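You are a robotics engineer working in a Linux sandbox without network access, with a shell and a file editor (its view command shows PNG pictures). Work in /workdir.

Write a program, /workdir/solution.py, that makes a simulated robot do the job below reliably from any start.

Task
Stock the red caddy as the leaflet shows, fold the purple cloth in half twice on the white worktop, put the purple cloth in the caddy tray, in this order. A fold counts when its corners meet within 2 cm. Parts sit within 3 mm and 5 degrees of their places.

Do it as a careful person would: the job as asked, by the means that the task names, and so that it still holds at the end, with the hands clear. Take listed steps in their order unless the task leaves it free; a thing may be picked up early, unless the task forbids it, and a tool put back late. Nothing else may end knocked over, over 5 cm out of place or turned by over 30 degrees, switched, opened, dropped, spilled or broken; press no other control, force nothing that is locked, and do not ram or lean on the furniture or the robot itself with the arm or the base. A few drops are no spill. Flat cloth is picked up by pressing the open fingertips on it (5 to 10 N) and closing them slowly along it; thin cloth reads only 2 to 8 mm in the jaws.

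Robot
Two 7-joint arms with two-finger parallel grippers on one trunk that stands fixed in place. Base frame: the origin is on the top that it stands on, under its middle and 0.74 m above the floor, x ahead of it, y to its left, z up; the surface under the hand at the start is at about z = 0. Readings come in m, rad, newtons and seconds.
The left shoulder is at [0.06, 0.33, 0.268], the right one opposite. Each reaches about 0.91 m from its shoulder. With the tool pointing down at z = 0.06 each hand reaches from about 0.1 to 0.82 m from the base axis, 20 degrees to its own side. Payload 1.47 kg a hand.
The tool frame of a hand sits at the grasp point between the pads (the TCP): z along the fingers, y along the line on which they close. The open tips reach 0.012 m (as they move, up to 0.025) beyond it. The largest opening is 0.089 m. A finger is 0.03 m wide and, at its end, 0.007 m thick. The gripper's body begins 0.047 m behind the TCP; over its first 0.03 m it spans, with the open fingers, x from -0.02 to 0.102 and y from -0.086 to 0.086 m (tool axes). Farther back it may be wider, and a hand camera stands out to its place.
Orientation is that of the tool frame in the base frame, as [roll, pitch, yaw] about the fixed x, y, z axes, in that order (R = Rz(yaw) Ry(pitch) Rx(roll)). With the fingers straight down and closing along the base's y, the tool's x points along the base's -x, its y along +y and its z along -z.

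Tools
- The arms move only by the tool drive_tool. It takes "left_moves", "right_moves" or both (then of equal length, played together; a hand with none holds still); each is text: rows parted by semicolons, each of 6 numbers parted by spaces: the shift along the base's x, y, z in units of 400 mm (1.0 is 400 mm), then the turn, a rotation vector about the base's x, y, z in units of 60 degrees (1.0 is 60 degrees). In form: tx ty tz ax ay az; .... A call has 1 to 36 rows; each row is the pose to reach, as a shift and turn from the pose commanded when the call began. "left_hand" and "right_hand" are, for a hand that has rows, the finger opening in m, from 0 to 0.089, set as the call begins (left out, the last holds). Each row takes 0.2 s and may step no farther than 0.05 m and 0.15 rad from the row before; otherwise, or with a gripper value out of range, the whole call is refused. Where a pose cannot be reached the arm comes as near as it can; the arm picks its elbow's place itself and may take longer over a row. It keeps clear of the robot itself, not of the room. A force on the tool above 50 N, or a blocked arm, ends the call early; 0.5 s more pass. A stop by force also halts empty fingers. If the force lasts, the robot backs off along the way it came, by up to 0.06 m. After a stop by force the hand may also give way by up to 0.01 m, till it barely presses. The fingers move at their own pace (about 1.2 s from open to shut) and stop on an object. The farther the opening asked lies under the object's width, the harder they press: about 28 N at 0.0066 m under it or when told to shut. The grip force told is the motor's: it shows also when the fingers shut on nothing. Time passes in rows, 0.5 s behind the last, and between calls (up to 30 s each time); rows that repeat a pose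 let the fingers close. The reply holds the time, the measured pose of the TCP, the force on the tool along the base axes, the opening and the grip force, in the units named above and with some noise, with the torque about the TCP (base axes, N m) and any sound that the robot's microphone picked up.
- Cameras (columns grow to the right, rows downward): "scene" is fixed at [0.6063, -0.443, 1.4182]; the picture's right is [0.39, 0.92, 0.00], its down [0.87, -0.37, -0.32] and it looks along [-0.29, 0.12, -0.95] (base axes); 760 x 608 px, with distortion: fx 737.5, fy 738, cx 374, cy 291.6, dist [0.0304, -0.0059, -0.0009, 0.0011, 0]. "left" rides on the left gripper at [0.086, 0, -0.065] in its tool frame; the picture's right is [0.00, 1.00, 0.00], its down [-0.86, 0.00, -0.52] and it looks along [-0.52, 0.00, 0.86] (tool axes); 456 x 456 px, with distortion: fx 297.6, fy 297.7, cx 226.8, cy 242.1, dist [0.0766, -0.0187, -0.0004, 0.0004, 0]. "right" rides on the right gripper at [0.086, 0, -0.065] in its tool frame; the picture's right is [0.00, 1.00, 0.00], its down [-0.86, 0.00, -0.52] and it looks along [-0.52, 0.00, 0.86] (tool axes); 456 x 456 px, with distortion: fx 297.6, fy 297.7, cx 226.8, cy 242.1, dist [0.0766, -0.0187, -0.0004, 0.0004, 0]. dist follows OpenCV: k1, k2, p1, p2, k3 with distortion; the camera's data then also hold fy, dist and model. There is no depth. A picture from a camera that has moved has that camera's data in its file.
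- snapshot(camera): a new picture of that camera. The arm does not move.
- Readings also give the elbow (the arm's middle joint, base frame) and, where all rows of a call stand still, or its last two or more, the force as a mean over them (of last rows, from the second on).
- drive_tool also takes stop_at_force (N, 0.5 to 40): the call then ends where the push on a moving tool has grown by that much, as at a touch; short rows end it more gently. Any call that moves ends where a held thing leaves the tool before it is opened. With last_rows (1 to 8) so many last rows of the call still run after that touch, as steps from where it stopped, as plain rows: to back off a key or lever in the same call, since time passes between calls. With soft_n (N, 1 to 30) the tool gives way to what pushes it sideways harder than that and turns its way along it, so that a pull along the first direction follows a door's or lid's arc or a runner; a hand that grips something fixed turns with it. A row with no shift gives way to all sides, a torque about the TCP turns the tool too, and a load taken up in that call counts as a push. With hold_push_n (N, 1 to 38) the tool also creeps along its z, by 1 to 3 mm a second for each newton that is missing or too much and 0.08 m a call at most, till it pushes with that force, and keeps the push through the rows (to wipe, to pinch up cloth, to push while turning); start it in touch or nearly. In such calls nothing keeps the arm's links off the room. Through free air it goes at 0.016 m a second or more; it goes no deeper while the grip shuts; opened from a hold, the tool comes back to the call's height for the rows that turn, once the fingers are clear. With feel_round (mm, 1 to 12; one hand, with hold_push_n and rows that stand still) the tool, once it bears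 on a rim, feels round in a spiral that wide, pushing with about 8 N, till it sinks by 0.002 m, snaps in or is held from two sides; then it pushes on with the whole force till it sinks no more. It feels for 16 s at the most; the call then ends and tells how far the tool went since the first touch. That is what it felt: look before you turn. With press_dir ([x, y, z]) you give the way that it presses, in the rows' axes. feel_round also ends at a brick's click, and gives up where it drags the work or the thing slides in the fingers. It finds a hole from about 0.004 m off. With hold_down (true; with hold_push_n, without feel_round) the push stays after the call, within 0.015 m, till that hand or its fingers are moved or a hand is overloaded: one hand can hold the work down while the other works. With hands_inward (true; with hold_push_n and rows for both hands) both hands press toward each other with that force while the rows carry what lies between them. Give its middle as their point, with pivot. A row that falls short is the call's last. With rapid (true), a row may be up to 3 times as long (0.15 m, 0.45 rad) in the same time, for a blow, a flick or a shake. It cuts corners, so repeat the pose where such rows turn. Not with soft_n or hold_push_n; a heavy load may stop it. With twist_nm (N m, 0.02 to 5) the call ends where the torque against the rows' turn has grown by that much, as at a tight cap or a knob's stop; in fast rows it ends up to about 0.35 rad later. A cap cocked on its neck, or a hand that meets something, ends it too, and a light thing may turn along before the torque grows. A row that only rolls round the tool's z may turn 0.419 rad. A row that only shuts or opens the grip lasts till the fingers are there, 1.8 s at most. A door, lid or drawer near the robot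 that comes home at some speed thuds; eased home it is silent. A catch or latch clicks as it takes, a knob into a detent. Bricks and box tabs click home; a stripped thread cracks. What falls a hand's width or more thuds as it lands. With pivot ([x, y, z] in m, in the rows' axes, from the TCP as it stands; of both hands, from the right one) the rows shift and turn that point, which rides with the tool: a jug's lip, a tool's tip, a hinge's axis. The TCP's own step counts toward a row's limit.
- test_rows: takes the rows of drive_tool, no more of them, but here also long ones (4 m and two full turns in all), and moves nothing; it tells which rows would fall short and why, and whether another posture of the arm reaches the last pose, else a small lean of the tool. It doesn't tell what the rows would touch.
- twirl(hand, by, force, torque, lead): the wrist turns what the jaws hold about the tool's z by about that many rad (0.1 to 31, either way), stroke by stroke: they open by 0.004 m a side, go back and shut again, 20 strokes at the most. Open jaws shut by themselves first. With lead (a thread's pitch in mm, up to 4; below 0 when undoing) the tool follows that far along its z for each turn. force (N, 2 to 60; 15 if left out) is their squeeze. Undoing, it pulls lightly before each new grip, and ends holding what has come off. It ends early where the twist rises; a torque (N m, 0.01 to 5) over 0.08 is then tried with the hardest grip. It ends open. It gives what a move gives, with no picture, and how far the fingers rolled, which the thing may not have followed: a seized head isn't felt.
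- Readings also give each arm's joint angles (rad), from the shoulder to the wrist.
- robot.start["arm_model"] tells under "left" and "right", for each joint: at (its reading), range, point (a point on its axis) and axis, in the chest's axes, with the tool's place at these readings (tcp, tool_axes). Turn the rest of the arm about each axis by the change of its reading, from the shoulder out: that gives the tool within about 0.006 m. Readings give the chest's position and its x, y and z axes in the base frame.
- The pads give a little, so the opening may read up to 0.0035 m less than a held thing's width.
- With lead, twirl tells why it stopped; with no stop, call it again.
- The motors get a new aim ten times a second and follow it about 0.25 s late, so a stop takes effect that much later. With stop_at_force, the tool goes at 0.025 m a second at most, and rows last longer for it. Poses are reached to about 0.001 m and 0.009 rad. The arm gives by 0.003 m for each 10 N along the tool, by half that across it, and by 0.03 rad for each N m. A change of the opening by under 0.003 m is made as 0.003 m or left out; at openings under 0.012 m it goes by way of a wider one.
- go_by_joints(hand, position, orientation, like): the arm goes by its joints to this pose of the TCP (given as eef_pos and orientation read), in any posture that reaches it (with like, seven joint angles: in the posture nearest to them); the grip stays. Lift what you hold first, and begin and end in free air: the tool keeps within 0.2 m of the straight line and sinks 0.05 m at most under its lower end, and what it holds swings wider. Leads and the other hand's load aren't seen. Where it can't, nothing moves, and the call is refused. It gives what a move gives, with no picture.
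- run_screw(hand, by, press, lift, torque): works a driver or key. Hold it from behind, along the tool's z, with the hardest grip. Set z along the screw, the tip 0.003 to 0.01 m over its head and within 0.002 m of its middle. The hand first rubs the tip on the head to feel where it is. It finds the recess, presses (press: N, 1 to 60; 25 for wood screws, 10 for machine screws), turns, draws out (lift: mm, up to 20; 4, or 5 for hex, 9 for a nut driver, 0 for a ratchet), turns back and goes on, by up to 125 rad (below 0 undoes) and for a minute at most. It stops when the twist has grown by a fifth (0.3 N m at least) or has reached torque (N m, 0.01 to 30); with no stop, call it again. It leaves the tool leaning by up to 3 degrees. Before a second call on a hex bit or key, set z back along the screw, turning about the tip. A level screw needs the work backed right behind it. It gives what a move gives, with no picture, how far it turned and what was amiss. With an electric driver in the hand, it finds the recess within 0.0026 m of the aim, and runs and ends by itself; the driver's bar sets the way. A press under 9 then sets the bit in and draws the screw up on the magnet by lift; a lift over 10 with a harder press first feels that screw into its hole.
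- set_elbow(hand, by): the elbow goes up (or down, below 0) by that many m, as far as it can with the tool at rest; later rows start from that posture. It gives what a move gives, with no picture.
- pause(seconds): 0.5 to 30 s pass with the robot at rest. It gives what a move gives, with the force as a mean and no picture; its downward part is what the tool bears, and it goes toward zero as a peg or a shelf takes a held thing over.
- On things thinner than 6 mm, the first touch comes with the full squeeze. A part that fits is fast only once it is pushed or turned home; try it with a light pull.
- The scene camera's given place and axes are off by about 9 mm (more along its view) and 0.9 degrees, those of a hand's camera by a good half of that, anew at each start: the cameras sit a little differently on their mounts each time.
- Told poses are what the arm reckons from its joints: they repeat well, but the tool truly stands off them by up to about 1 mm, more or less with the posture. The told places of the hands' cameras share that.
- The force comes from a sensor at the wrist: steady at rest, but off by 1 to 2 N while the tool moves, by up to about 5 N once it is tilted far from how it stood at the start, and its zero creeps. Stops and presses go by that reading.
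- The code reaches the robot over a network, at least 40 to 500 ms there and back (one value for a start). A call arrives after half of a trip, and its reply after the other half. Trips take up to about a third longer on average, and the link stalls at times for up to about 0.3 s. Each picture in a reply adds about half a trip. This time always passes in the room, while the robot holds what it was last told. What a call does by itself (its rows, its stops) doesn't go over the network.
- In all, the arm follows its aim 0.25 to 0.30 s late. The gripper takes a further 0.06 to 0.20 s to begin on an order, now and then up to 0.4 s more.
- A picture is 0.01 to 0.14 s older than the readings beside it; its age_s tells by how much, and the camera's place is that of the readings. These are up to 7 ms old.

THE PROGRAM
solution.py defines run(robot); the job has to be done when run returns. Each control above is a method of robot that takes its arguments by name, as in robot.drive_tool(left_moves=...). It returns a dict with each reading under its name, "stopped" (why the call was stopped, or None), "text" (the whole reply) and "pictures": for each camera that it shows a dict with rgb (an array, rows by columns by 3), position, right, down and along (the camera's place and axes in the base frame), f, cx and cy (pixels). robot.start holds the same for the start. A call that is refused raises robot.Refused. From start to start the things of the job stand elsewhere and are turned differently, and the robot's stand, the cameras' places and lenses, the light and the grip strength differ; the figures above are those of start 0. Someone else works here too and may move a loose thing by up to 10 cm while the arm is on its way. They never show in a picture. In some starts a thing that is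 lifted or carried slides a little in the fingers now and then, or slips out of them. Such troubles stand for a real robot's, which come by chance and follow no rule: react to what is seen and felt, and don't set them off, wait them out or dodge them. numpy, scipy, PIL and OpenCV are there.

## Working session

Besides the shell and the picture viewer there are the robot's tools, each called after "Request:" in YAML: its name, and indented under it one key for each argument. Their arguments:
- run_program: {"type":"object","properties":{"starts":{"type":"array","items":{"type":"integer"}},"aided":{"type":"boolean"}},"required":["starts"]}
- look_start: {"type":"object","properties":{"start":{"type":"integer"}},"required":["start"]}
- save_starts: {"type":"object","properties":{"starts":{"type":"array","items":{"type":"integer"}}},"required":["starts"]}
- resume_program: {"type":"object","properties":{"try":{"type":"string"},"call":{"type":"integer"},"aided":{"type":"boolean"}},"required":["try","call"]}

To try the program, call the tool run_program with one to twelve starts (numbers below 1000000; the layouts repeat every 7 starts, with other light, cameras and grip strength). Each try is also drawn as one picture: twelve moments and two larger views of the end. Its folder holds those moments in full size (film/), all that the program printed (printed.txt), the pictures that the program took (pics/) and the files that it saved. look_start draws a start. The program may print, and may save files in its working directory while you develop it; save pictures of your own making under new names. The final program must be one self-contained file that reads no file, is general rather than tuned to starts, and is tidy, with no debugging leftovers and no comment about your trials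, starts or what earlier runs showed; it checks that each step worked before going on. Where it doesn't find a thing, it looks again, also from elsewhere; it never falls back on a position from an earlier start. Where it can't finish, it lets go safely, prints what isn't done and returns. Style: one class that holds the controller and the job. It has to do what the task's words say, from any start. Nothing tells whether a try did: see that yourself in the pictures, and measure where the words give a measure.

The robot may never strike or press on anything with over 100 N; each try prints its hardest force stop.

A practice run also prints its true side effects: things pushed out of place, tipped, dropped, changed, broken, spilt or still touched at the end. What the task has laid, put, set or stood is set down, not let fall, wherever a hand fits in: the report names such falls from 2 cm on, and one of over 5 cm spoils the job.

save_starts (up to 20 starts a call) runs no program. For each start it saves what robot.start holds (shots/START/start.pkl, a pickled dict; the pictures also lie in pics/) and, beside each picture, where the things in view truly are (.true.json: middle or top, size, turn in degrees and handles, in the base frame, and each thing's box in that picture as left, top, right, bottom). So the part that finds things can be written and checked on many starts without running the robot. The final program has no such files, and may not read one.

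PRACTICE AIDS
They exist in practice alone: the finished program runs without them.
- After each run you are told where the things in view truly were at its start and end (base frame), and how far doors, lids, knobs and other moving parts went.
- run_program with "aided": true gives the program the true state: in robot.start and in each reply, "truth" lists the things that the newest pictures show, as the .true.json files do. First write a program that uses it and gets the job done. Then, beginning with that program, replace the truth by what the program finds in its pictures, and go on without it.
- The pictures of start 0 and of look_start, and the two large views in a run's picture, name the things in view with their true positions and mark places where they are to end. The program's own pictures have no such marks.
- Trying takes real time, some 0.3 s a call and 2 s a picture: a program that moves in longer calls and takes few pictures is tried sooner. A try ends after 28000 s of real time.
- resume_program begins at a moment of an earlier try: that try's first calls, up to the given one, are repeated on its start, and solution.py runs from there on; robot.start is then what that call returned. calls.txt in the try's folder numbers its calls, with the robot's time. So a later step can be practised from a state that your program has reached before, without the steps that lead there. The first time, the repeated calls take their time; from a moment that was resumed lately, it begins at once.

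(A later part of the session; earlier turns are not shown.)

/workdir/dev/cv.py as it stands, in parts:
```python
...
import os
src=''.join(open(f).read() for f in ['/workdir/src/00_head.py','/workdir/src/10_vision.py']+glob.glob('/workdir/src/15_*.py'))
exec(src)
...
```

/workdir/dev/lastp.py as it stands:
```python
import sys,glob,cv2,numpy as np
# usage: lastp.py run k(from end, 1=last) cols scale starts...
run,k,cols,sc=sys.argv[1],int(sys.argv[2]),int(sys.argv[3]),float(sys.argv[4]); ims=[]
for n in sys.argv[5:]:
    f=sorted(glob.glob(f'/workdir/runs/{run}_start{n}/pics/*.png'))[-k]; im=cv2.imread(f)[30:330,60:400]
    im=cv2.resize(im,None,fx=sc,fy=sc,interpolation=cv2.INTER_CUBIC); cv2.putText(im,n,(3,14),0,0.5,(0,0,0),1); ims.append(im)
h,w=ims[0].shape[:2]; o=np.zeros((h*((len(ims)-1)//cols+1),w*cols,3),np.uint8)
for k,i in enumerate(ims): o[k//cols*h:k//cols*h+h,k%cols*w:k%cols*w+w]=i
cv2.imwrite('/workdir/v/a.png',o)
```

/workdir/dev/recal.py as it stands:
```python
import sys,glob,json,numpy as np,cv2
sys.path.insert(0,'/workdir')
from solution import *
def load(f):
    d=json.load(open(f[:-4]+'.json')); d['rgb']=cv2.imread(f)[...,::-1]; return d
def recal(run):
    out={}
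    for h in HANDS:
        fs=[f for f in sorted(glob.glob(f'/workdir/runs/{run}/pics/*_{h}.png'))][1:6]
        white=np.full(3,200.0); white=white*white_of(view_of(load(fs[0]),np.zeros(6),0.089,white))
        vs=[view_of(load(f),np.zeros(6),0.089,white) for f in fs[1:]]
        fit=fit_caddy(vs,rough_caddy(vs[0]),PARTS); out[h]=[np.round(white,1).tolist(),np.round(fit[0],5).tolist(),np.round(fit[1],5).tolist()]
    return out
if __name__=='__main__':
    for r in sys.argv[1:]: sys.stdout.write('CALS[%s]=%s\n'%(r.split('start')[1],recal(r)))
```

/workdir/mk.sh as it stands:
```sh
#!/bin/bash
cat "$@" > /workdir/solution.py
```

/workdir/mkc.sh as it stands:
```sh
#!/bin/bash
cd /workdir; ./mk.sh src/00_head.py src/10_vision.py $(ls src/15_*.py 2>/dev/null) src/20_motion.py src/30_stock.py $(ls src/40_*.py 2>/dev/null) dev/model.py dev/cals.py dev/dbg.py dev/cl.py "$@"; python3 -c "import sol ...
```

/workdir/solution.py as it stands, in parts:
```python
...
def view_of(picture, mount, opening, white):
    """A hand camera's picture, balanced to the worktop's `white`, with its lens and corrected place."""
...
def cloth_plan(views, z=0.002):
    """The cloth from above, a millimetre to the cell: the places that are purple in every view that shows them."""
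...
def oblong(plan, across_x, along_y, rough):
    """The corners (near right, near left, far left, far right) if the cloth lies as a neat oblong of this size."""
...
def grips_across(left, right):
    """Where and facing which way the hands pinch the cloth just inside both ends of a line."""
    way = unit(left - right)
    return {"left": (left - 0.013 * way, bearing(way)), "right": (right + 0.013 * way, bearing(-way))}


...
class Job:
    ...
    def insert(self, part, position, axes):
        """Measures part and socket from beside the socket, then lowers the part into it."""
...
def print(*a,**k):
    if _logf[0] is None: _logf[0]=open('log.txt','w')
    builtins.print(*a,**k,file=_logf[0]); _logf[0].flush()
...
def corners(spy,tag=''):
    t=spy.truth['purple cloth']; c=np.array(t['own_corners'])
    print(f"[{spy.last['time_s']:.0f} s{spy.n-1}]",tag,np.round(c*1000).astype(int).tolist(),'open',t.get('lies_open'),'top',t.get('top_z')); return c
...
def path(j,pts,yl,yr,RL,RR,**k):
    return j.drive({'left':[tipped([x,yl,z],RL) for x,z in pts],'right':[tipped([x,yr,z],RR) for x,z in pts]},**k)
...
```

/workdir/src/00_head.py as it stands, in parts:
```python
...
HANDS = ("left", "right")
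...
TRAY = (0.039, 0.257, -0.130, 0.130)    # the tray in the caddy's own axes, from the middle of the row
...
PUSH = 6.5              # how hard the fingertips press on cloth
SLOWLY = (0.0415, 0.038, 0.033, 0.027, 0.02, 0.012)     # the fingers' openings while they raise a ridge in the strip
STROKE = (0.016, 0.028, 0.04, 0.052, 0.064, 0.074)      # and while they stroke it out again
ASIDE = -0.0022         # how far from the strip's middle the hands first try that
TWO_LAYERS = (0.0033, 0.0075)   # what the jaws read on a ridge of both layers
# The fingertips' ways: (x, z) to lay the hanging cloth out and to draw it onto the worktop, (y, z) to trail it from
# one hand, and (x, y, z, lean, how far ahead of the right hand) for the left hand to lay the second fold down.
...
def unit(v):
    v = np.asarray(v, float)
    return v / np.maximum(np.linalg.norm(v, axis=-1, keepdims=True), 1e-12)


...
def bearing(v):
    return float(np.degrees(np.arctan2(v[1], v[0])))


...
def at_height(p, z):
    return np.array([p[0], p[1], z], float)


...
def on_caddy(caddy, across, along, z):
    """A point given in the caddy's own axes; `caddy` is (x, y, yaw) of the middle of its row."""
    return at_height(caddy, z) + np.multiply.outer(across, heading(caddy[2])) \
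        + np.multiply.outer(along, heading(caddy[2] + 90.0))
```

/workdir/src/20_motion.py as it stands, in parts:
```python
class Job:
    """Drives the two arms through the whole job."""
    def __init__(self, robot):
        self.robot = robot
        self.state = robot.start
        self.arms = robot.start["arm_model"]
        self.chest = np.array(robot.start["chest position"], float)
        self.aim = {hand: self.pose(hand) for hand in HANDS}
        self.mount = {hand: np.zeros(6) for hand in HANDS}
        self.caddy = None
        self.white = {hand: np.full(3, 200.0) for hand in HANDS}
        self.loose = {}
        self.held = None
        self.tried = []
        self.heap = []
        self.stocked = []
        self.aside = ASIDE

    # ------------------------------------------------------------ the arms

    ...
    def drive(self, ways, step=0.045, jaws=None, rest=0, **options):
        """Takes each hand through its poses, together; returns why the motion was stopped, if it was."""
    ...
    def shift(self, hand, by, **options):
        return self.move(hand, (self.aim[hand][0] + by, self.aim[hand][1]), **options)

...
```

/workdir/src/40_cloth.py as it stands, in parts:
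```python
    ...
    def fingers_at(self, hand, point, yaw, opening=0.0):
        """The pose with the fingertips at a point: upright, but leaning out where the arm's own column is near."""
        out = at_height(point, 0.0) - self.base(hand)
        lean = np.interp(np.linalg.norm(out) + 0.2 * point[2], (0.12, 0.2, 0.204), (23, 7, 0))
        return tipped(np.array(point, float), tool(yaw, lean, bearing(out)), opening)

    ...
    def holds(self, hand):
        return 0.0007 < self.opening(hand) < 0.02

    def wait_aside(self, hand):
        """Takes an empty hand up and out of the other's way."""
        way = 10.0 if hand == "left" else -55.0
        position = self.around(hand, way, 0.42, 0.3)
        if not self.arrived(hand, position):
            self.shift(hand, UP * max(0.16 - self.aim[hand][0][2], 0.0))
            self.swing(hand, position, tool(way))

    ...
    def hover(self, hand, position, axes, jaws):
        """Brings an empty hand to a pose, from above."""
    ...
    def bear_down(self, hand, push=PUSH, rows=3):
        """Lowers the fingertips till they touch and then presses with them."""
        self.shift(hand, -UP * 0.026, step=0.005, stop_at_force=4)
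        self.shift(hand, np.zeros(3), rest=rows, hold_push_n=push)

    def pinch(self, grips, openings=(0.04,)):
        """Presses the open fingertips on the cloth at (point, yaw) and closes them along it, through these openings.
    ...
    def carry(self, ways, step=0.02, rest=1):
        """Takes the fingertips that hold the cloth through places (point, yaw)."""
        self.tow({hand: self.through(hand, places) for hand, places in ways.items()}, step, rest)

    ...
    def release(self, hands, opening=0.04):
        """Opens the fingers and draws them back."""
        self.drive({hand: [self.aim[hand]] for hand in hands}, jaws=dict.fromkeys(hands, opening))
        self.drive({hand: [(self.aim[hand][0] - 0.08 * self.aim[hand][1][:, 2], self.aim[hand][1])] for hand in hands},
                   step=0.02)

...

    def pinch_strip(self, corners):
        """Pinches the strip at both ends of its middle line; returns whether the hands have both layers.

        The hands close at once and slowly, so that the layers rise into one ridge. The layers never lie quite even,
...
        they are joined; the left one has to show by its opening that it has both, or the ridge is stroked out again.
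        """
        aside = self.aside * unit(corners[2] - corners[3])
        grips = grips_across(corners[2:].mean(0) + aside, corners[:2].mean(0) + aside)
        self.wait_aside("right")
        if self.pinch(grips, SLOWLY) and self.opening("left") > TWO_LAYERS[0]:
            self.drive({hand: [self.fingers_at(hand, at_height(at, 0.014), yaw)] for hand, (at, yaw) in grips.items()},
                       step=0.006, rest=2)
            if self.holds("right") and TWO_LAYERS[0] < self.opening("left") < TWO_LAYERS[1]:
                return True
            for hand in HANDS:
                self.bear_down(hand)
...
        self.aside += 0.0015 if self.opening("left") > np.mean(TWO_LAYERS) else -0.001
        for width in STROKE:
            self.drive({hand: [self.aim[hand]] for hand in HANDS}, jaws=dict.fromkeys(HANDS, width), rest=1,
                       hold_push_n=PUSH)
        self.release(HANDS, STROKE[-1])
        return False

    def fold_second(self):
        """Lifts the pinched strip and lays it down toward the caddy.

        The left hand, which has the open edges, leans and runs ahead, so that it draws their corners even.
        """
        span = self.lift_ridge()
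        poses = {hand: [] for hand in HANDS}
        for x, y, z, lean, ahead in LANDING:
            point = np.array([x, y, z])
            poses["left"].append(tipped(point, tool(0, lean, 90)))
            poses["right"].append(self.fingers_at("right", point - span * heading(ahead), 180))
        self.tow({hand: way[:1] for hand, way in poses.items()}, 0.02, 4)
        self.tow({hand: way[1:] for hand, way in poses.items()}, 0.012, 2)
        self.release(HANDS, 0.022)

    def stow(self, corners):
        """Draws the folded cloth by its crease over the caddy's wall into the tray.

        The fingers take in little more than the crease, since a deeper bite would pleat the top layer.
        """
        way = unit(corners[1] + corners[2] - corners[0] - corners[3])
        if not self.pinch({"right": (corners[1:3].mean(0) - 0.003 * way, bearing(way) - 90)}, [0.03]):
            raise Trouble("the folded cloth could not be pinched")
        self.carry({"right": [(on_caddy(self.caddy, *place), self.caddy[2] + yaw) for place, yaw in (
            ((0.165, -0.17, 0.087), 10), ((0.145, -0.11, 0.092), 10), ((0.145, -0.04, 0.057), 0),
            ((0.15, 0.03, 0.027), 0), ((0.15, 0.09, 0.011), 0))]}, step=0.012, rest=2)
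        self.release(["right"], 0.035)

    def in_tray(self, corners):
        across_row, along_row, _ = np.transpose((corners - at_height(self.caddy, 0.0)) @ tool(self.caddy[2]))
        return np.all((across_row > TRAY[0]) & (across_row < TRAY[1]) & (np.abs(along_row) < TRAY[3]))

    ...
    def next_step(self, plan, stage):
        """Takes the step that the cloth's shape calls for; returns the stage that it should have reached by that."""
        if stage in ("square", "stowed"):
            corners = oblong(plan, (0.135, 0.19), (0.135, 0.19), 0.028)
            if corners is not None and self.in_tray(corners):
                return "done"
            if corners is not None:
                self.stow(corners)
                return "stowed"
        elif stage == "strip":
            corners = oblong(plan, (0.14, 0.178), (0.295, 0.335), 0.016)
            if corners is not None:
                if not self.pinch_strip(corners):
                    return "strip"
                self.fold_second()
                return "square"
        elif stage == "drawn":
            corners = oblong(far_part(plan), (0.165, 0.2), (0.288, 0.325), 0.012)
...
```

View /workdir/v/a.png

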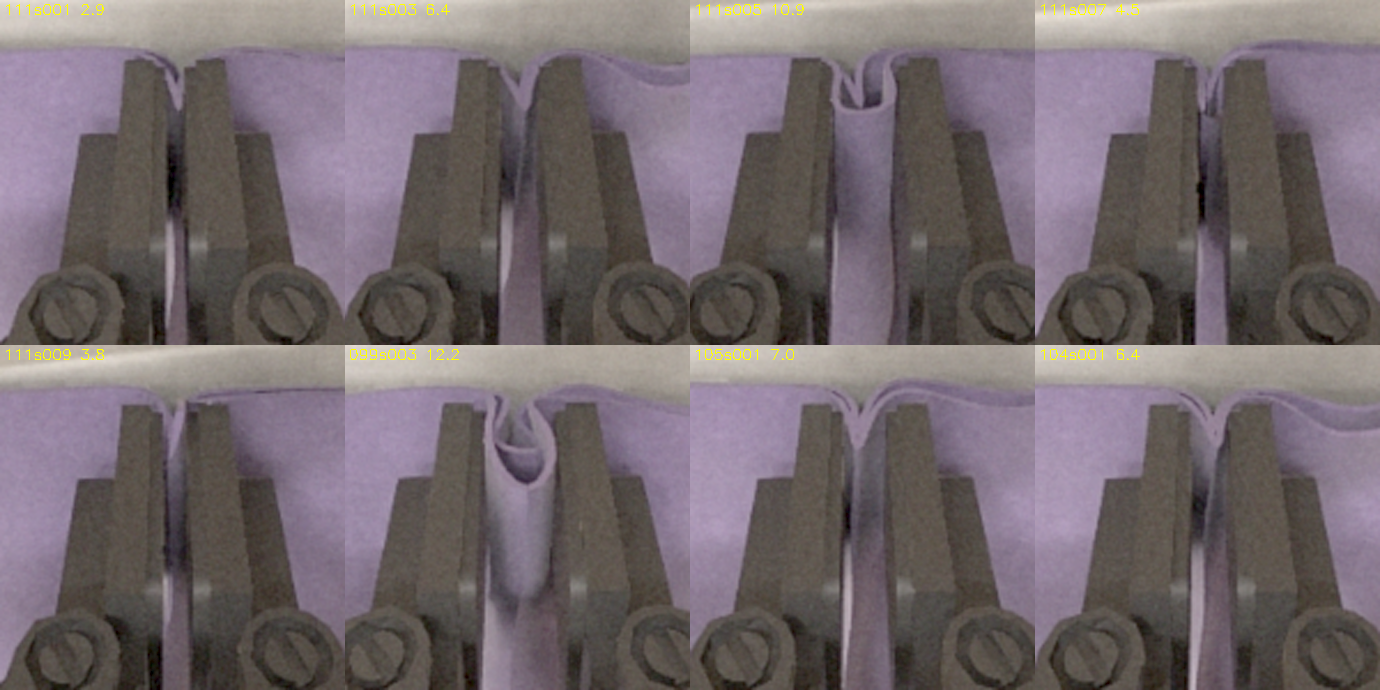

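```bash
cd /workdir && python3 - <<'E'
p='src/40_cloth.py'; s=open(p).read()
a=s.index('    def pinch_strip(self'); b=s.index('    def fold_second(self')
s=s[:a]+'''    def pinch_strip(self, corners):
        """Pinches the strip at both ends of its middle line; returns whether the hands have both layers.

        The hands close at once and slowly, so that the layers rise into one ridge. The layers never lie quite even,
        so the hands go down a little aside, toward the lower one's middle. The right hand is at the crease, where
        they are joined. The left one reads too little if it misses the lower layer, and too much if it is so far
        aside that the upper one buckles flat; then the ridge is stroked out again.
        """
        def both():
            return self.holds("right") and ONE_LAYER < self.opening("left") < BUCKLED

        aside = self.aside * unit(corners[2] - corners[3])
        grips = grips_across(corners[2:].mean(0) + aside, corners[:2].mean(0) + aside)
        self.wait_aside("right")
        self.pinch(grips, SLOWLY)
        if both():
            self.drive({hand: [self.fingers_at(hand, at_height(at, 0.014), yaw)] for hand, (at, yaw) in grips.items()},
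                       step=0.006, rest=2)
            if both():
                return True
            for hand in HANDS:
                self.bear_down(hand)
        print(f"Trying again: the jaws read {self.opening('left')} and {self.opening('right')} m on the strip")
        self.aside += 0.004 if self.opening("left") > (ONE_LAYER + BUCKLED) / 2 else -0.0018
        for width in STROKE:
            self.drive({hand: [self.aim[hand]] for hand in HANDS}, jaws=dict.fromkeys(HANDS, width), hold_push_n=PUSH)
        self.release(HANDS, STROKE[-1])
        return False

'''+s[b:]
a=s.index('    def stow(self'); b=s.index('    def in_tray(self')
s=s[:a]+'''    def pinch_crease(self, corners):
        """Pinches the folded cloth by its crease; returns whether the right hand has it.

        Too small a bite misses it, and too large a one pleats the top layer, which would draw its corner back.
        """
        way, bite = unit(corners[1] + corners[2] - corners[0] - corners[3]), self.bites[-1]
        opening = bite + 0.012
        point = corners[1:3].mean(0) + (opening / 2 - bite) * way
        caught = self.pinch({"right": (point, bearing(way) - 90)}, [opening])
        if caught and (self.opening("right") < BUCKLED or len(self.bites) > 4):
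            return True
        print(f"Trying again: the jaws read {self.opening('right')} m on the crease")
        self.bites.append(bite + (-0.003 if caught else 0.002))
        self.release(["right"], opening)
        return False

    def stow(self):
        """Draws the folded cloth over the caddy's wall into the tray."""
        self.carry({"right": [(on_caddy(self.caddy, *place), self.caddy[2] + yaw) for place, yaw in (
            ((0.165, -0.17, 0.087), 10), ((0.148, -0.11, 0.092), 10), ((0.148, -0.04, 0.057), 0),
            ((0.153, 0.03, 0.027), 0), ((0.153, 0.09, 0.011), 0))]}, step=0.012, rest=2)
        self.release(["right"], 0.035)

    def centre(self, middle):
        """Slides the folded cloth under the fingertips to the middle of the tray."""
        self.hover("right", *self.fingers_at("right", at_height(middle, 0.026), self.caddy[2]), 0.0)
        self.bear_down("right", 3, 1)
        goal = on_caddy(self.caddy, np.mean(TRAY[:2]), 0.0, 0.0)
        self.shift("right", at_height(goal - middle, 0.0), step=0.008, rest=1, hold_push_n=3)
        self.release(["right"], 0.0)

'''+s[b:]
s=s.replace('''    def in_tray(self, corners):
        across_row, along_row, _ = np.transpose((corners - at_height''','''    def in_tray(self, points):
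        across_row, along_row, _ = np.transpose((points - at_height''')
s=s.replace('''            if corners is not None:
                self.stow(corners)
                return "stowed"
''','''            if corners is not None and self.in_tray(corners.mean(0)):
                self.centre(corners.mean(0))
                return "stowed"
            if corners is not None:
                if not self.pinch_crease(corners):
                    return "square"
                self.stow()
                return "stowed"
''')
open(p,'w').write(s)
p='src/00_head.py'; s=open(p).read()
s=s.replace('STROKE = (0.016, 0.028, 0.04, 0.052, 0.064, 0.074)      #','STROKE = (0.016, 0.032, 0.048, 0.064)                   #')
s=s.replace('ASIDE = -0.0022 ','ASIDE = -0.0016 ')
s=s.replace('''TWO_LAYERS = (0.0033, 0.0075)   # what the jaws read on a ridge of both layers
''','''BITE = 0.0205           # how far inside the folded cloth's crease a fingertip first goes down
ONE_LAYER = 0.0033      # the jaws read less on a ridge of one layer,
BUCKLED = 0.0082        # and more on one that lies flat across them
''')
open(p,'w').write(s)
p='src/20_motion.py'; s=open(p).read()
s=s.replace('self.aside = ASIDE\n','self.aside = ASIDE\n        self.bites = [BITE]\n')
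open(p,'w').write(s)
E
./mk.sh src/*.py; python3 -c "import solution"; grep -n "TWO_LAYERS\|def on_caddy" -A3 solution.py; awk 'length>120' solution.py | wc -l; sed -n 44,54p solution.py; python3 - <<'E'
import sys; sys.path.insert(0,'dev')
from solution import *
from recal import *
from types import SimpleNamespace
cal=recal('110_start193')['right']; v=view_of(load('runs/110_start193/pics/295_right.png'),np.array(cal[1]),0.089,np.array(cal[0])); q=oblong(cloth_plan([v]),(0.135, 0.19), (0.135, 0.19), 0.028)
j=SimpleNamespace(caddy=np.array(cal[2])); print(np.round(q,3),Job.in_tray(j,q),Job.in_tray(j,q.mean(0)),on_caddy(j.caddy,np.mean(TRAY[:2]),0.0,0.0),q.mean(0))
E
cp solution.py bak/solution_112.py; cp -r src bak/src_112
```

```text
215:def on_caddy(caddy, across, along, z):
216-    """A point given in the caddy's own axes; `caddy` is (x, y, yaw) of the middle of its row."""
217-    return at_height(caddy, z) + np.multiply.outer(across, heading(caddy[2])) \
218-        + np.multiply.outer(along, heading(caddy[2] + 90.0))
0
WORKTOP = ((-0.15, -0.885), (0.407, 0.405))     # the part of the robot's worktop that the hands get at
JAWS_OPEN = 0.089
PUSH = 6.5              # how hard the fingertips press on cloth
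SLOWLY = (0.0415, 0.038, 0.033, 0.027, 0.02, 0.012)     # the fingers' openings while they raise a ridge in the strip
STROKE = (0.016, 0.032, 0.048, 0.064)                   # and while they stroke it out again
ASIDE = -0.0016         # how far from the strip's middle the hands first try that
BITE = 0.0205           # how far inside the folded cloth's crease a fingertip first goes down
ONE_LAYER = 0.0033      # the jaws read less on a ridge of one layer,
BUCKLED = 0.0082        # and more on one that lies flat across them
# The fingertips' ways: (x, z) to lay the hanging cloth out and to draw it onto the worktop, (y, z) to trail it from
# one hand, and (x, y, z, lean, how far ahead of the right hand) for the left hand to lay the second fold down.
[[0.138 0.057 0.   ]
 [0.18  0.208 0.   ]
 [0.329 0.171 0.   ]
 [0.292 0.013 0.   ]] False True [0.25462996 0.09470273 0.        ] [0.23462715 0.11242067 0.        ]
```

```bash
cd /workdir && cmp solution.py bak/solution_112.py && python3 -c "import solution" && wc -l solution.py
```

```text
1848 solution.py
```

Request:
run_program:
  starts: [194,195,196,197,198,199,200,201,202,203,204,205]

```text
start 194: the program ran to its end; ended at 536 s after 260 calls; force stops 0; side effects: none; picture: runs/112_start194/film.png
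truly, at the start (base frame, m): cleaner can middle [0.207, -0.451, 0.067], turned 92.0 degrees; dye can middle [0.094, -0.624, 0.067], turned 150.0 degrees; developer can middle [0.216, -0.559, 0.067], turned 143.0 degrees; pocket lamp middle [0.243, -0.643, 0.052], turned 64.0 degrees; marking crayon middle [0.339, -0.518, 0.043], turned 58.0 degrees; purple cloth middle [0.227, -0.266, 0.019], its own corners [[0.198, -0.319, 0.001], [0.143, -0.22, 0.001], [0.334, -0.242, 0.001], [0.223, -0.389, 0.002]], 28% lying open; caddy tray top [0.254, 0.095, 0.004], turned 90.0 degrees; clipboard middle [-0.148, -0.73, 0.009], turned 94.0 degrees; red caddy middle [0.217, 0.095, 0.021], turned 90.0 degrees
truly, at the end (base frame, m): cleaner can middle [0.108, -0.003, 0.071], turned 150.0 degrees; dye can middle [0.108, 0.057, 0.071], turned -42.0 degrees; developer can middle [0.107, 0.156, 0.071], turned -78.0 degrees; pocket lamp middle [0.108, 0.107, 0.056], turned -152.0 degrees; marking crayon middle [0.108, 0.204, 0.047], turned 15.0 degrees; purple cloth middle [0.247, 0.113, 0.007], its own corners [[0.312, 0.024, 0.01], [0.305, 0.027, 0.005], [0.311, 0.032, 0.005], [0.315, 0.031, 0.012]], 26% lying open; white worktop top [0.044, -0.24, 0.0], turned 90.0 degrees; caddy tray top [0.255, 0.095, 0.004], turned 90.0 degrees; red caddy middle [0.217, 0.095, 0.021], turned 90.0 degrees
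Done: the caddy is stocked, and the folded cloth lies in its tray.

start 195: the program ran to its end; ended at 785 s after 450 calls; force stops 0; side effects: none; picture: runs/112_start195/film.png
truly, at the start (base frame, m): cleaner can middle [0.228, -0.463, 0.067], turned 131.0 degrees; dye can middle [0.075, -0.676, 0.067], turned 136.0 degrees; developer can middle [0.033, -0.518, 0.067], turned 167.0 degrees; pocket lamp middle [0.115, -0.518, 0.052], turned 96.0 degrees; marking crayon middle [0.355, -0.521, 0.043], turned 116.0 degrees; purple cloth middle [0.227, -0.266, 0.019], its own corners [[0.198, -0.319, 0.001], [0.143, -0.22, 0.001], [0.334, -0.242, 0.001], [0.223, -0.389, 0.002]], 28% lying open; white worktop top [0.044, -0.24, 0.0], turned 90.0 degrees; caddy tray top [0.254, 0.095, 0.004], turned 90.0 degrees; clipboard middle [-0.148, -0.73, 0.009], turned 94.0 degrees; red caddy middle [0.217, 0.095, 0.021], turned 90.0 degrees
truly, at the end (base frame, m): cleaner can middle [0.107, -0.004, 0.071], turned -174.0 degrees; dye can middle [0.107, 0.058, 0.071], turned 146.0 degrees; developer can middle [0.108, 0.156, 0.071], turned -33.0 degrees; pocket lamp middle [0.108, 0.108, 0.056], turned -107.0 degrees; marking crayon middle [0.108, 0.204, 0.047], turned 156.0 degrees; purple cloth middle [0.265, 0.116, 0.007], its own corners [[0.344, 0.04, 0.012], [0.338, 0.041, 0.005], [0.342, 0.047, 0.005], [0.344, 0.041, 0.013]], 27% lying open; white worktop top [0.044, -0.24, 0.0], turned 90.0 degrees; caddy tray top [0.254, 0.095, 0.004], turned 90.0 degrees; red caddy middle [0.217, 0.095, 0.021], turned 90.0 degrees
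Trying again: stopped in row 9 (right hand): the held thing left the tool; the commanded pose is now the measured one
Trying again: stopped in row 6 (right hand): the held thing left the tool; the commanded pose is now the measured one
Trying again: stopped in row 16 (right hand): the held thing left the tool; the commanded pose is now the measured one
Trying again: stopped in row 20 (right hand): the held thing left the tool; the commanded pose is now the measured one
Done: the caddy is stocked, and the folded cloth lies in its tray.

start 196: the program ran to its end; ended at 521 s after 269 calls; force stops 0; side effects: none; picture: runs/112_start196/film.png
truly, at the start (base frame, m): cleaner can middle [0.195, -0.527, 0.067], turned 83.0 degrees; dye can middle [0.066, -0.681, 0.067], turned 103.0 degrees; developer can middle [0.158, -0.412, 0.067], turned 142.0 degrees; pocket lamp middle [0.325, -0.622, 0.052], turned 75.0 degrees; marking crayon middle [0.267, -0.491, 0.043], turned 96.0 degrees; purple cloth middle [0.227, -0.266, 0.019], its own corners [[0.198, -0.319, 0.001], [0.143, -0.22, 0.001], [0.334, -0.242, 0.001], [0.223, -0.389, 0.002]], 28% lying open; white worktop top [0.044, -0.24, 0.0], turned 90.0 degrees; caddy tray top [0.254, 0.095, 0.004], turned 90.0 degrees; red caddy middle [0.217, 0.095, 0.021], turned 90.0 degrees; clipboard middle [-0.148, -0.73, 0.009], turned 94.0 degrees
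truly, at the end (base frame, m): cleaner can middle [0.107, -0.002, 0.071], turned 155.0 degrees; dye can middle [0.108, 0.059, 0.071], turned -84.0 degrees; developer can middle [0.108, 0.158, 0.071], turned -104.0 degrees; pocket lamp middle [0.109, 0.108, 0.056], turned -154.0 degrees; marking crayon middle [0.108, 0.204, 0.047], turned 55.0 degrees; purple cloth middle [0.26, 0.093, 0.007], its own corners [[0.322, 0.002, 0.011], [0.315, 0.006, 0.005], [0.322, 0.011, 0.005], [0.326, 0.01, 0.012]], 26% lying open; white worktop top [0.044, -0.24, 0.0], turned 90.0 degrees; caddy tray top [0.255, 0.095, 0.004], turned 90.0 degrees; red caddy middle [0.217, 0.095, 0.021], turned 90.0 degrees
Done: the caddy is stocked, and the folded cloth lies in its tray.

start 197: the program ran to its end; ended at 558 s after 302 calls; force stops 0; side effects: none; picture: runs/112_start197/film.png
truly, at the start (base frame, m): cleaner can middle [0.162, -0.429, 0.067], turned 122.0 degrees; dye can middle [0.072, -0.643, 0.067], turned 143.0 degrees; developer can middle [-0.009, -0.491, 0.067], turned 146.0 degrees; pocket lamp middle [0.207, -0.605, 0.052], turned 119.0 degrees; marking crayon middle [0.259, -0.405, 0.043], turned 79.0 degrees; purple cloth middle [0.227, -0.266, 0.019], its own corners [[0.198, -0.319, 0.001], [0.143, -0.22, 0.001], [0.334, -0.243, 0.001], [0.223, -0.389, 0.002]], 28% lying open; white worktop top [0.044, -0.24, 0.0], turned 90.0 degrees; caddy tray top [0.255, 0.095, 0.004], turned 90.0 degrees; clipboard middle [-0.148, -0.73, 0.009], turned 94.0 degrees; red caddy middle [0.217, 0.095, 0.021], turned 90.0 degrees
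truly, at the end (base frame, m): cleaner can middle [0.107, -0.002, 0.071], turned 174.0 degrees; dye can middle [0.108, 0.058, 0.071], turned -49.0 degrees; developer can middle [0.108, 0.156, 0.071], turned -15.0 degrees; pocket lamp middle [0.109, 0.108, 0.056], turned -89.0 degrees; marking crayon middle [0.109, 0.205, 0.047], turned 24.0 degrees; purple cloth middle [0.264, 0.118, 0.007], its own corners [[0.343, 0.042, 0.011], [0.337, 0.043, 0.005], [0.341, 0.049, 0.005], [0.342, 0.044, 0.012]], 26% lying open; white worktop top [0.044, -0.24, 0.0], turned 90.0 degrees; caddy tray top [0.255, 0.095, 0.004], turned 90.0 degrees; red caddy middle [0.217, 0.095, 0.021], turned 90.0 degrees
Trying again: the developer can slid in the fingers
Done: the caddy is stocked, and the folded cloth lies in its tray.

start 198: the program ran to its end; ended at 493 s after 255 calls; force stops 0; side effects: none; picture: runs/112_start198/film.png
truly, at the start (base frame, m): cleaner can middle [0.177, -0.435, 0.067], turned 121.0 degrees; dye can middle [0.082, -0.662, 0.067], turned 121.0 degrees; developer can middle [0.086, -0.477, 0.067], turned 155.0 degrees; pocket lamp middle [0.163, -0.543, 0.052], turned 89.0 degrees; marking crayon middle [0.228, -0.609, 0.043], turned 125.0 degrees; purple cloth middle [0.227, -0.266, 0.019], its own corners [[0.198, -0.319, 0.001], [0.143, -0.22, 0.001], [0.334, -0.242, 0.001], [0.223, -0.389, 0.002]], 28% lying open; white worktop top [0.044, -0.24, 0.0], turned 90.0 degrees; caddy tray top [0.254, 0.095, 0.004], turned 90.0 degrees; clipboard middle [-0.148, -0.73, 0.009], turned 94.0 degrees; red caddy middle [0.217, 0.095, 0.021], turned 90.0 degrees
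truly, at the end (base frame, m): cleaner can middle [0.108, -0.003, 0.071], turned 159.0 degrees; dye can middle [0.108, 0.058, 0.071], turned -69.0 degrees; developer can middle [0.108, 0.158, 0.071], turned -60.0 degrees; pocket lamp middle [0.108, 0.108, 0.056], turned -123.0 degrees; marking crayon middle [0.108, 0.204, 0.047], turned 107.0 degrees; purple cloth middle [0.262, 0.117, 0.007], its own corners [[0.339, 0.038, 0.013], [0.333, 0.04, 0.005], [0.337, 0.047, 0.005], [0.339, 0.04, 0.014]], 26% lying open; white worktop top [0.044, -0.24, 0.0], turned 90.0 degrees; caddy tray top [0.255, 0.095, 0.004], turned 90.0 degrees; red caddy middle [0.217, 0.095, 0.021], turned 90.0 degrees
Done: the caddy is stocked, and the folded cloth lies in its tray.

start 199: the program ran to its end; ended at 553 s after 302 calls; force stops 0; side effects: none; picture: runs/112_start199/film.png
truly, at the start (base frame, m): cleaner can middle [0.204, -0.557, 0.067], turned 148.0 degrees; dye can middle [0.107, -0.674, 0.067], turned 88.0 degrees; developer can middle [0.173, -0.39, 0.067], turned 120.0 degrees; pocket lamp middle [0.205, -0.682, 0.052], turned 96.0 degrees; marking crayon middle [0.367, -0.449, 0.043], turned 64.0 degrees; purple cloth middle [0.227, -0.266, 0.019], its own corners [[0.198, -0.319, 0.001], [0.143, -0.22, 0.001], [0.334, -0.243, 0.001], [0.223, -0.389, 0.002]], 28% lying open; white worktop top [0.044, -0.24, 0.0], turned 90.0 degrees; caddy tray top [0.255, 0.095, 0.004], turned 90.0 degrees; clipboard middle [-0.148, -0.73, 0.009], turned 94.0 degrees
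truly, at the end (base frame, m): cleaner can middle [0.107, -0.002, 0.071], turned 146.0 degrees; dye can middle [0.109, 0.058, 0.071], turned -112.0 degrees; developer can middle [0.108, 0.157, 0.071], turned -134.0 degrees; pocket lamp middle [0.108, 0.108, 0.056], turned -110.0 degrees; marking crayon middle [0.108, 0.204, 0.047], turned 7.0 degrees; purple cloth middle [0.265, 0.112, 0.007], its own corners [[0.346, 0.036, 0.011], [0.341, 0.039, 0.005], [0.344, 0.045, 0.005], [0.344, 0.038, 0.013]], 26% lying open; white worktop top [0.044, -0.24, 0.0], turned 90.0 degrees; caddy tray top [0.255, 0.095, 0.004], turned 90.0 degrees; red caddy middle [0.217, 0.095, 0.021], turned 90.0 degrees
Trying again: the cleaner can slid in the fingers
Done: the caddy is stocked, and the folded cloth lies in its tray.

start 200: the program ran to its end; ended at 865 s after 469 calls; force stops 0; side effects: none; picture: runs/112_start200/film.png
truly, at the start (base frame, m): cleaner can middle [0.342, -0.459, 0.067], turned 99.0 degrees; dye can middle [0.081, -0.7, 0.067], turned 114.0 degrees; developer can middle [0.011, -0.541, 0.067], turned 148.0 degrees; pocket lamp middle [0.145, -0.571, 0.052], turned 84.0 degrees; marking crayon middle [0.195, -0.607, 0.043], turned 69.0 degrees; purple cloth middle [0.227, -0.266, 0.019], its own corners [[0.198, -0.319, 0.001], [0.143, -0.22, 0.001], [0.334, -0.243, 0.001], [0.223, -0.389, 0.002]], 28% lying open; white worktop top [0.044, -0.24, 0.0], turned 90.0 degrees; caddy tray top [0.255, 0.095, 0.004], turned 90.0 degrees; clipboard middle [-0.148, -0.73, 0.009], turned 94.0 degrees; red caddy middle [0.217, 0.095, 0.021], turned 90.0 degrees
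truly, at the end (base frame, m): cleaner can middle [0.108, -0.003, 0.071], turned 141.0 degrees; dye can middle [0.109, 0.057, 0.071], turned -76.0 degrees; developer can middle [0.108, 0.157, 0.071], turned 6.0 degrees; pocket lamp middle [0.108, 0.109, 0.056], turned -122.0 degrees; marking crayon middle [0.108, 0.205, 0.047], turned 97.0 degrees; purple cloth middle [0.261, 0.116, 0.008], its own corners [[0.337, 0.037, 0.014], [0.331, 0.041, 0.005], [0.336, 0.046, 0.005], [0.335, 0.04, 0.015]], 27% lying open; white worktop top [0.044, -0.24, 0.0], turned 90.0 degrees; caddy tray top [0.255, 0.095, 0.004], turned 90.0 degrees; red caddy middle [0.217, 0.095, 0.021], turned 90.0 degrees
Trying again: stopped in row 7 (right hand): the held thing left the tool; the commanded pose is now the measured one
Trying again: stopped in row 15 (right hand): the held thing left the tool; the commanded pose is now the measured one
Trying again: stopped in row 33 (right hand): the held thing left the tool; the commanded pose is now the measured one
Trying again: the crayon was not between the fingers
Done: the caddy is stocked, and the folded cloth lies in its tray.

start 201: the program ran to its end; ended at 654 s after 327 calls; force stops 0; side effects: none; picture: runs/112_start201/film.png
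truly, at the start (base frame, m): cleaner can middle [0.207, -0.451, 0.067], turned 92.0 degrees; dye can middle [0.094, -0.624, 0.067], turned 150.0 degrees; developer can middle [0.216, -0.559, 0.067], turned 143.0 degrees; pocket lamp middle [0.243, -0.643, 0.052], turned 64.0 degrees; marking crayon middle [0.339, -0.518, 0.043], turned 58.0 degrees; purple cloth middle [0.227, -0.266, 0.019], its own corners [[0.198, -0.319, 0.001], [0.143, -0.22, 0.001], [0.334, -0.242, 0.001], [0.223, -0.389, 0.002]], 28% lying open; white worktop top [0.044, -0.24, 0.0], turned 90.0 degrees; caddy tray top [0.254, 0.095, 0.004], turned 90.0 degrees; clipboard middle [-0.148, -0.73, 0.009], turned 94.0 degrees; red caddy middle [0.217, 0.095, 0.021], turned 90.0 degrees
truly, at the end (base frame, m): cleaner can middle [0.108, -0.003, 0.071], turned 83.0 degrees; dye can middle [0.109, 0.057, 0.071], turned 1.0 degrees; developer can middle [0.108, 0.156, 0.071], turned -81.0 degrees; pocket lamp middle [0.108, 0.108, 0.056], turned -153.0 degrees; marking crayon middle [0.108, 0.204, 0.047], turned 23.0 degrees; purple cloth middle [0.262, 0.115, 0.007], its own corners [[0.339, 0.037, 0.012], [0.335, 0.039, 0.005], [0.338, 0.045, 0.005], [0.339, 0.041, 0.014]], 26% lying open; white worktop top [0.044, -0.24, 0.0], turned 90.0 degrees; caddy tray top [0.254, 0.095, 0.004], turned 90.0 degrees; red caddy middle [0.217, 0.095, 0.021], turned 90.0 degrees
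Trying again: stopped in row 6 (right hand): the held thing left the tool; the commanded pose is now the measured one
Trying again: stopped in row 7 (right hand): the held thing left the tool; the commanded pose is now the measured one
Done: the caddy is stocked, and the folded cloth lies in its tray.

start 202: the program ran to its end; ended at 514 s after 258 calls; force stops 0; side effects: none; picture: runs/112_start202/film.png
truly, at the start (base frame, m): cleaner can middle [0.228, -0.463, 0.067], turned 131.0 degrees; dye can middle [0.075, -0.676, 0.067], turned 136.0 degrees; developer can middle [0.033, -0.518, 0.067], turned 167.0 degrees; pocket lamp middle [0.115, -0.518, 0.052], turned 96.0 degrees; marking crayon middle [0.355, -0.521, 0.043], turned 116.0 degrees; purple cloth middle [0.227, -0.266, 0.019], its own corners [[0.198, -0.319, 0.001], [0.143, -0.22, 0.001], [0.334, -0.243, 0.001], [0.223, -0.389, 0.002]], 28% lying open; white worktop top [0.044, -0.24, 0.0], turned 90.0 degrees; caddy tray top [0.255, 0.095, 0.004], turned 90.0 degrees; clipboard middle [-0.148, -0.73, 0.009], turned 94.0 degrees; red caddy middle [0.217, 0.095, 0.021], turned 90.0 degrees
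truly, at the end (base frame, m): cleaner can middle [0.107, -0.002, 0.071], turned -174.0 degrees; dye can middle [0.108, 0.058, 0.071], turned -53.0 degrees; developer can middle [0.107, 0.156, 0.071], turned -29.0 degrees; pocket lamp middle [0.108, 0.108, 0.056], turned -106.0 degrees; marking crayon middle [0.107, 0.205, 0.047], turned 68.0 degrees; purple cloth middle [0.265, 0.111, 0.007], its own corners [[0.344, 0.035, 0.011], [0.34, 0.037, 0.005], [0.343, 0.043, 0.005], [0.343, 0.038, 0.013]], 26% lying open; white worktop top [0.044, -0.24, 0.0], turned 90.0 degrees; caddy tray top [0.255, 0.095, 0.004], turned 90.0 degrees; red caddy middle [0.217, 0.095, 0.021], turned 90.0 degrees
Done: the caddy is stocked, and the folded cloth lies in its tray.

start 203: the program ran to its end; ended at 564 s after 277 calls; force stops 0; side effects: none; picture: runs/112_start203/film.png
truly, at the start (base frame, m): cleaner can middle [0.195, -0.527, 0.067], turned 83.0 degrees; dye can middle [0.066, -0.681, 0.067], turned 103.0 degrees; developer can middle [0.158, -0.412, 0.067], turned 142.0 degrees; pocket lamp middle [0.325, -0.622, 0.052], turned 75.0 degrees; marking crayon middle [0.267, -0.491, 0.043], turned 96.0 degrees; purple cloth middle [0.227, -0.266, 0.019], its own corners [[0.198, -0.319, 0.001], [0.143, -0.22, 0.001], [0.334, -0.242, 0.001], [0.223, -0.389, 0.002]], 28% lying open; white worktop top [0.044, -0.24, 0.0], turned 90.0 degrees; caddy tray top [0.254, 0.095, 0.004], turned 90.0 degrees; clipboard middle [-0.148, -0.73, 0.009], turned 94.0 degrees; red caddy middle [0.217, 0.095, 0.021], turned 90.0 degrees
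truly, at the end (base frame, m): cleaner can middle [0.107, -0.002, 0.071], turned 156.0 degrees; dye can middle [0.107, 0.058, 0.071], turned -84.0 degrees; developer can middle [0.107, 0.157, 0.071], turned -108.0 degrees; pocket lamp middle [0.108, 0.108, 0.056], turned -154.0 degrees; marking crayon middle [0.108, 0.205, 0.047], turned 55.0 degrees; purple cloth middle [0.262, 0.106, 0.008], its own corners [[0.329, 0.015, 0.014], [0.326, 0.018, 0.005], [0.335, 0.026, 0.005], [0.337, 0.055, 0.012]], 28% lying open; white worktop top [0.044, -0.24, 0.0], turned 90.0 degrees; caddy tray top [0.254, 0.095, 0.004], turned 90.0 degrees; red caddy middle [0.217, 0.095, 0.021], turned 90.0 degrees
Trying again: the jaws read 0.0 m on the crease
Trying again: the jaws read 0.0 m on the crease
Giving up: the cloth lies in the tray, but its corners don't seem to meet. Not done: fold the cloth twice and put it in the tray.

start 204: the program ran to its end; ended at 626 s after 285 calls; force stops 0; side effects: none; picture: runs/112_start204/film.png
truly, at the start (base frame, m): cleaner can middle [0.162, -0.429, 0.067], turned 122.0 degrees; dye can middle [0.072, -0.643, 0.067], turned 143.0 degrees; developer can middle [-0.009, -0.491, 0.067], turned 146.0 degrees; pocket lamp middle [0.207, -0.605, 0.052], turned 119.0 degrees; marking crayon middle [0.259, -0.405, 0.043], turned 79.0 degrees; purple cloth middle [0.227, -0.266, 0.019], its own corners [[0.198, -0.319, 0.001], [0.143, -0.22, 0.001], [0.334, -0.243, 0.001], [0.223, -0.389, 0.002]], 28% lying open; white worktop top [0.044, -0.24, 0.0], turned 90.0 degrees; caddy tray top [0.255, 0.095, 0.004], turned 90.0 degrees; red caddy middle [0.217, 0.095, 0.021], turned 90.0 degrees; clipboard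 middle [-0.148, -0.73, 0.009], turned 94.0 degrees
truly, at the end (base frame, m): cleaner can middle [0.107, -0.003, 0.071], turned -176.0 degrees; dye can middle [0.108, 0.057, 0.071], turned -46.0 degrees; developer can middle [0.107, 0.156, 0.071], turned -59.0 degrees; pocket lamp middle [0.108, 0.107, 0.056], turned -96.0 degrees; marking crayon middle [0.109, 0.204, 0.047], turned 24.0 degrees; purple cloth middle [0.26, 0.11, 0.007], its own corners [[0.33, 0.022, 0.012], [0.324, 0.025, 0.005], [0.333, 0.037, 0.005], [0.338, 0.04, 0.012]], 27% lying open; white worktop top [0.044, -0.24, 0.0], turned 90.0 degrees; caddy tray top [0.255, 0.095, 0.004], turned 90.0 degrees; red caddy middle [0.217, 0.095, 0.021], turned 90.0 degrees
Trying again: the jaws read 0.0029 and 0.0035 m on the strip
Done: the caddy is stocked, and the folded cloth lies in its tray.

start 205: the program ran to its end; ended at 538 s after 256 calls; force stops 0; side effects: none; picture: runs/112_start205/film.png
truly, at the start (base frame, m): cleaner can middle [0.177, -0.435, 0.067], turned 121.0 degrees; dye can middle [0.082, -0.662, 0.067], turned 121.0 degrees; developer can middle [0.086, -0.477, 0.067], turned 155.0 degrees; pocket lamp middle [0.163, -0.543, 0.052], turned 89.0 degrees; marking crayon middle [0.228, -0.609, 0.043], turned 125.0 degrees; purple cloth middle [0.227, -0.266, 0.019], its own corners [[0.198, -0.319, 0.001], [0.143, -0.22, 0.001], [0.334, -0.242, 0.001], [0.223, -0.389, 0.002]], 28% lying open; white worktop top [0.044, -0.24, 0.0], turned 90.0 degrees; caddy tray top [0.254, 0.095, 0.004], turned 90.0 degrees; clipboard middle [-0.148, -0.73, 0.009], turned 94.0 degrees; red caddy middle [0.217, 0.095, 0.021], turned 90.0 degrees
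truly, at the end (base frame, m): cleaner can middle [0.108, -0.003, 0.071], turned 159.0 degrees; dye can middle [0.109, 0.059, 0.071], turned -68.0 degrees; developer can middle [0.108, 0.157, 0.071], turned -53.0 degrees; pocket lamp middle [0.108, 0.108, 0.056], turned -123.0 degrees; marking crayon middle [0.108, 0.204, 0.047], turned 107.0 degrees; purple cloth middle [0.265, 0.119, 0.007], its own corners [[0.345, 0.043, 0.012], [0.34, 0.046, 0.005], [0.342, 0.052, 0.005], [0.344, 0.044, 0.014]], 26% lying open; white worktop top [0.044, -0.24, 0.0], turned 90.0 degrees; caddy tray top [0.255, 0.095, 0.004], turned 90.0 degrees; red caddy middle [0.217, 0.095, 0.021], turned 90.0 degrees
Done: the caddy is stocked, and the folded cloth lies in its tray.
```

```bash
cd /workdir && python3 dev/lastp.py 112 3 4 0.7 194 195 196 197 198 199 200 201 202 203 204 205; ls runs/112_start203/pics | tail -22; tail -52 runs/112_start203/calls.txt | cut -c1-170
```

```text
171_left.json
171_left.png
180_right.json
180_right.png
184_right.json
184_right.png
199_left.json
199_left.png
200_right.json
200_right.png
209_right.json
209_right.png
253_right.json
253_right.png
284_right.json
284_right.png
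296_right.json
296_right.png
308_right.json
308_right.png
322_right.json
322_right.png
226 463.5 s drive_tool
227 464.7 s drive_tool
228 466.0 s drive_tool
229 468.7 s drive_tool
230 470.1 s drive_tool
231 472.8 s drive_tool
232 474.6 s drive_tool
233 477.7 s drive_tool
234 480.7 s drive_tool
235 486.4 s drive_tool
236 487.8 s drive_tool
237 489.6 s drive_tool
238 490.7 s drive_tool
239 493.6 s go_by_joints
240 495.1 s drive_tool
241 499.0 s go_by_joints
242 499.2 s snapshot
243 500.3 s drive_tool
244 501.9 s go_by_joints
245 504.7 s drive_tool
246 506.3 s drive_tool
247 507.9 s drive_tool
248 510.6 s drive_tool
249 513.0 s drive_tool
250 514.6 s drive_tool
251 516.0 s drive_tool
252 517.5 s go_by_joints
253 517.7 s snapshot
254 518.9 s drive_tool
255 520.3 s go_by_joints
256 523.1 s drive_tool
257 524.6 s drive_tool
258 526.2 s drive_tool
259 529.3 s drive_tool
260 531.7 s drive_tool
261 533.3 s drive_tool
262 534.8 s drive_tool
263 536.2 s go_by_joints
264 536.5 s snapshot
265 537.6 s drive_tool
266 539.0 s go_by_joints
267 541.8 s drive_tool
268 543.4 s drive_tool
269 544.9 s drive_tool
270 547.7 s drive_tool
271 555.6 s drive_tool
272 557.6 s drive_tool
273 559.2 s drive_tool
274 560.7 s drive_tool
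275 562.2 s drive_tool
276 563.6 s go_by_joints
277 563.8 s snapshot
```

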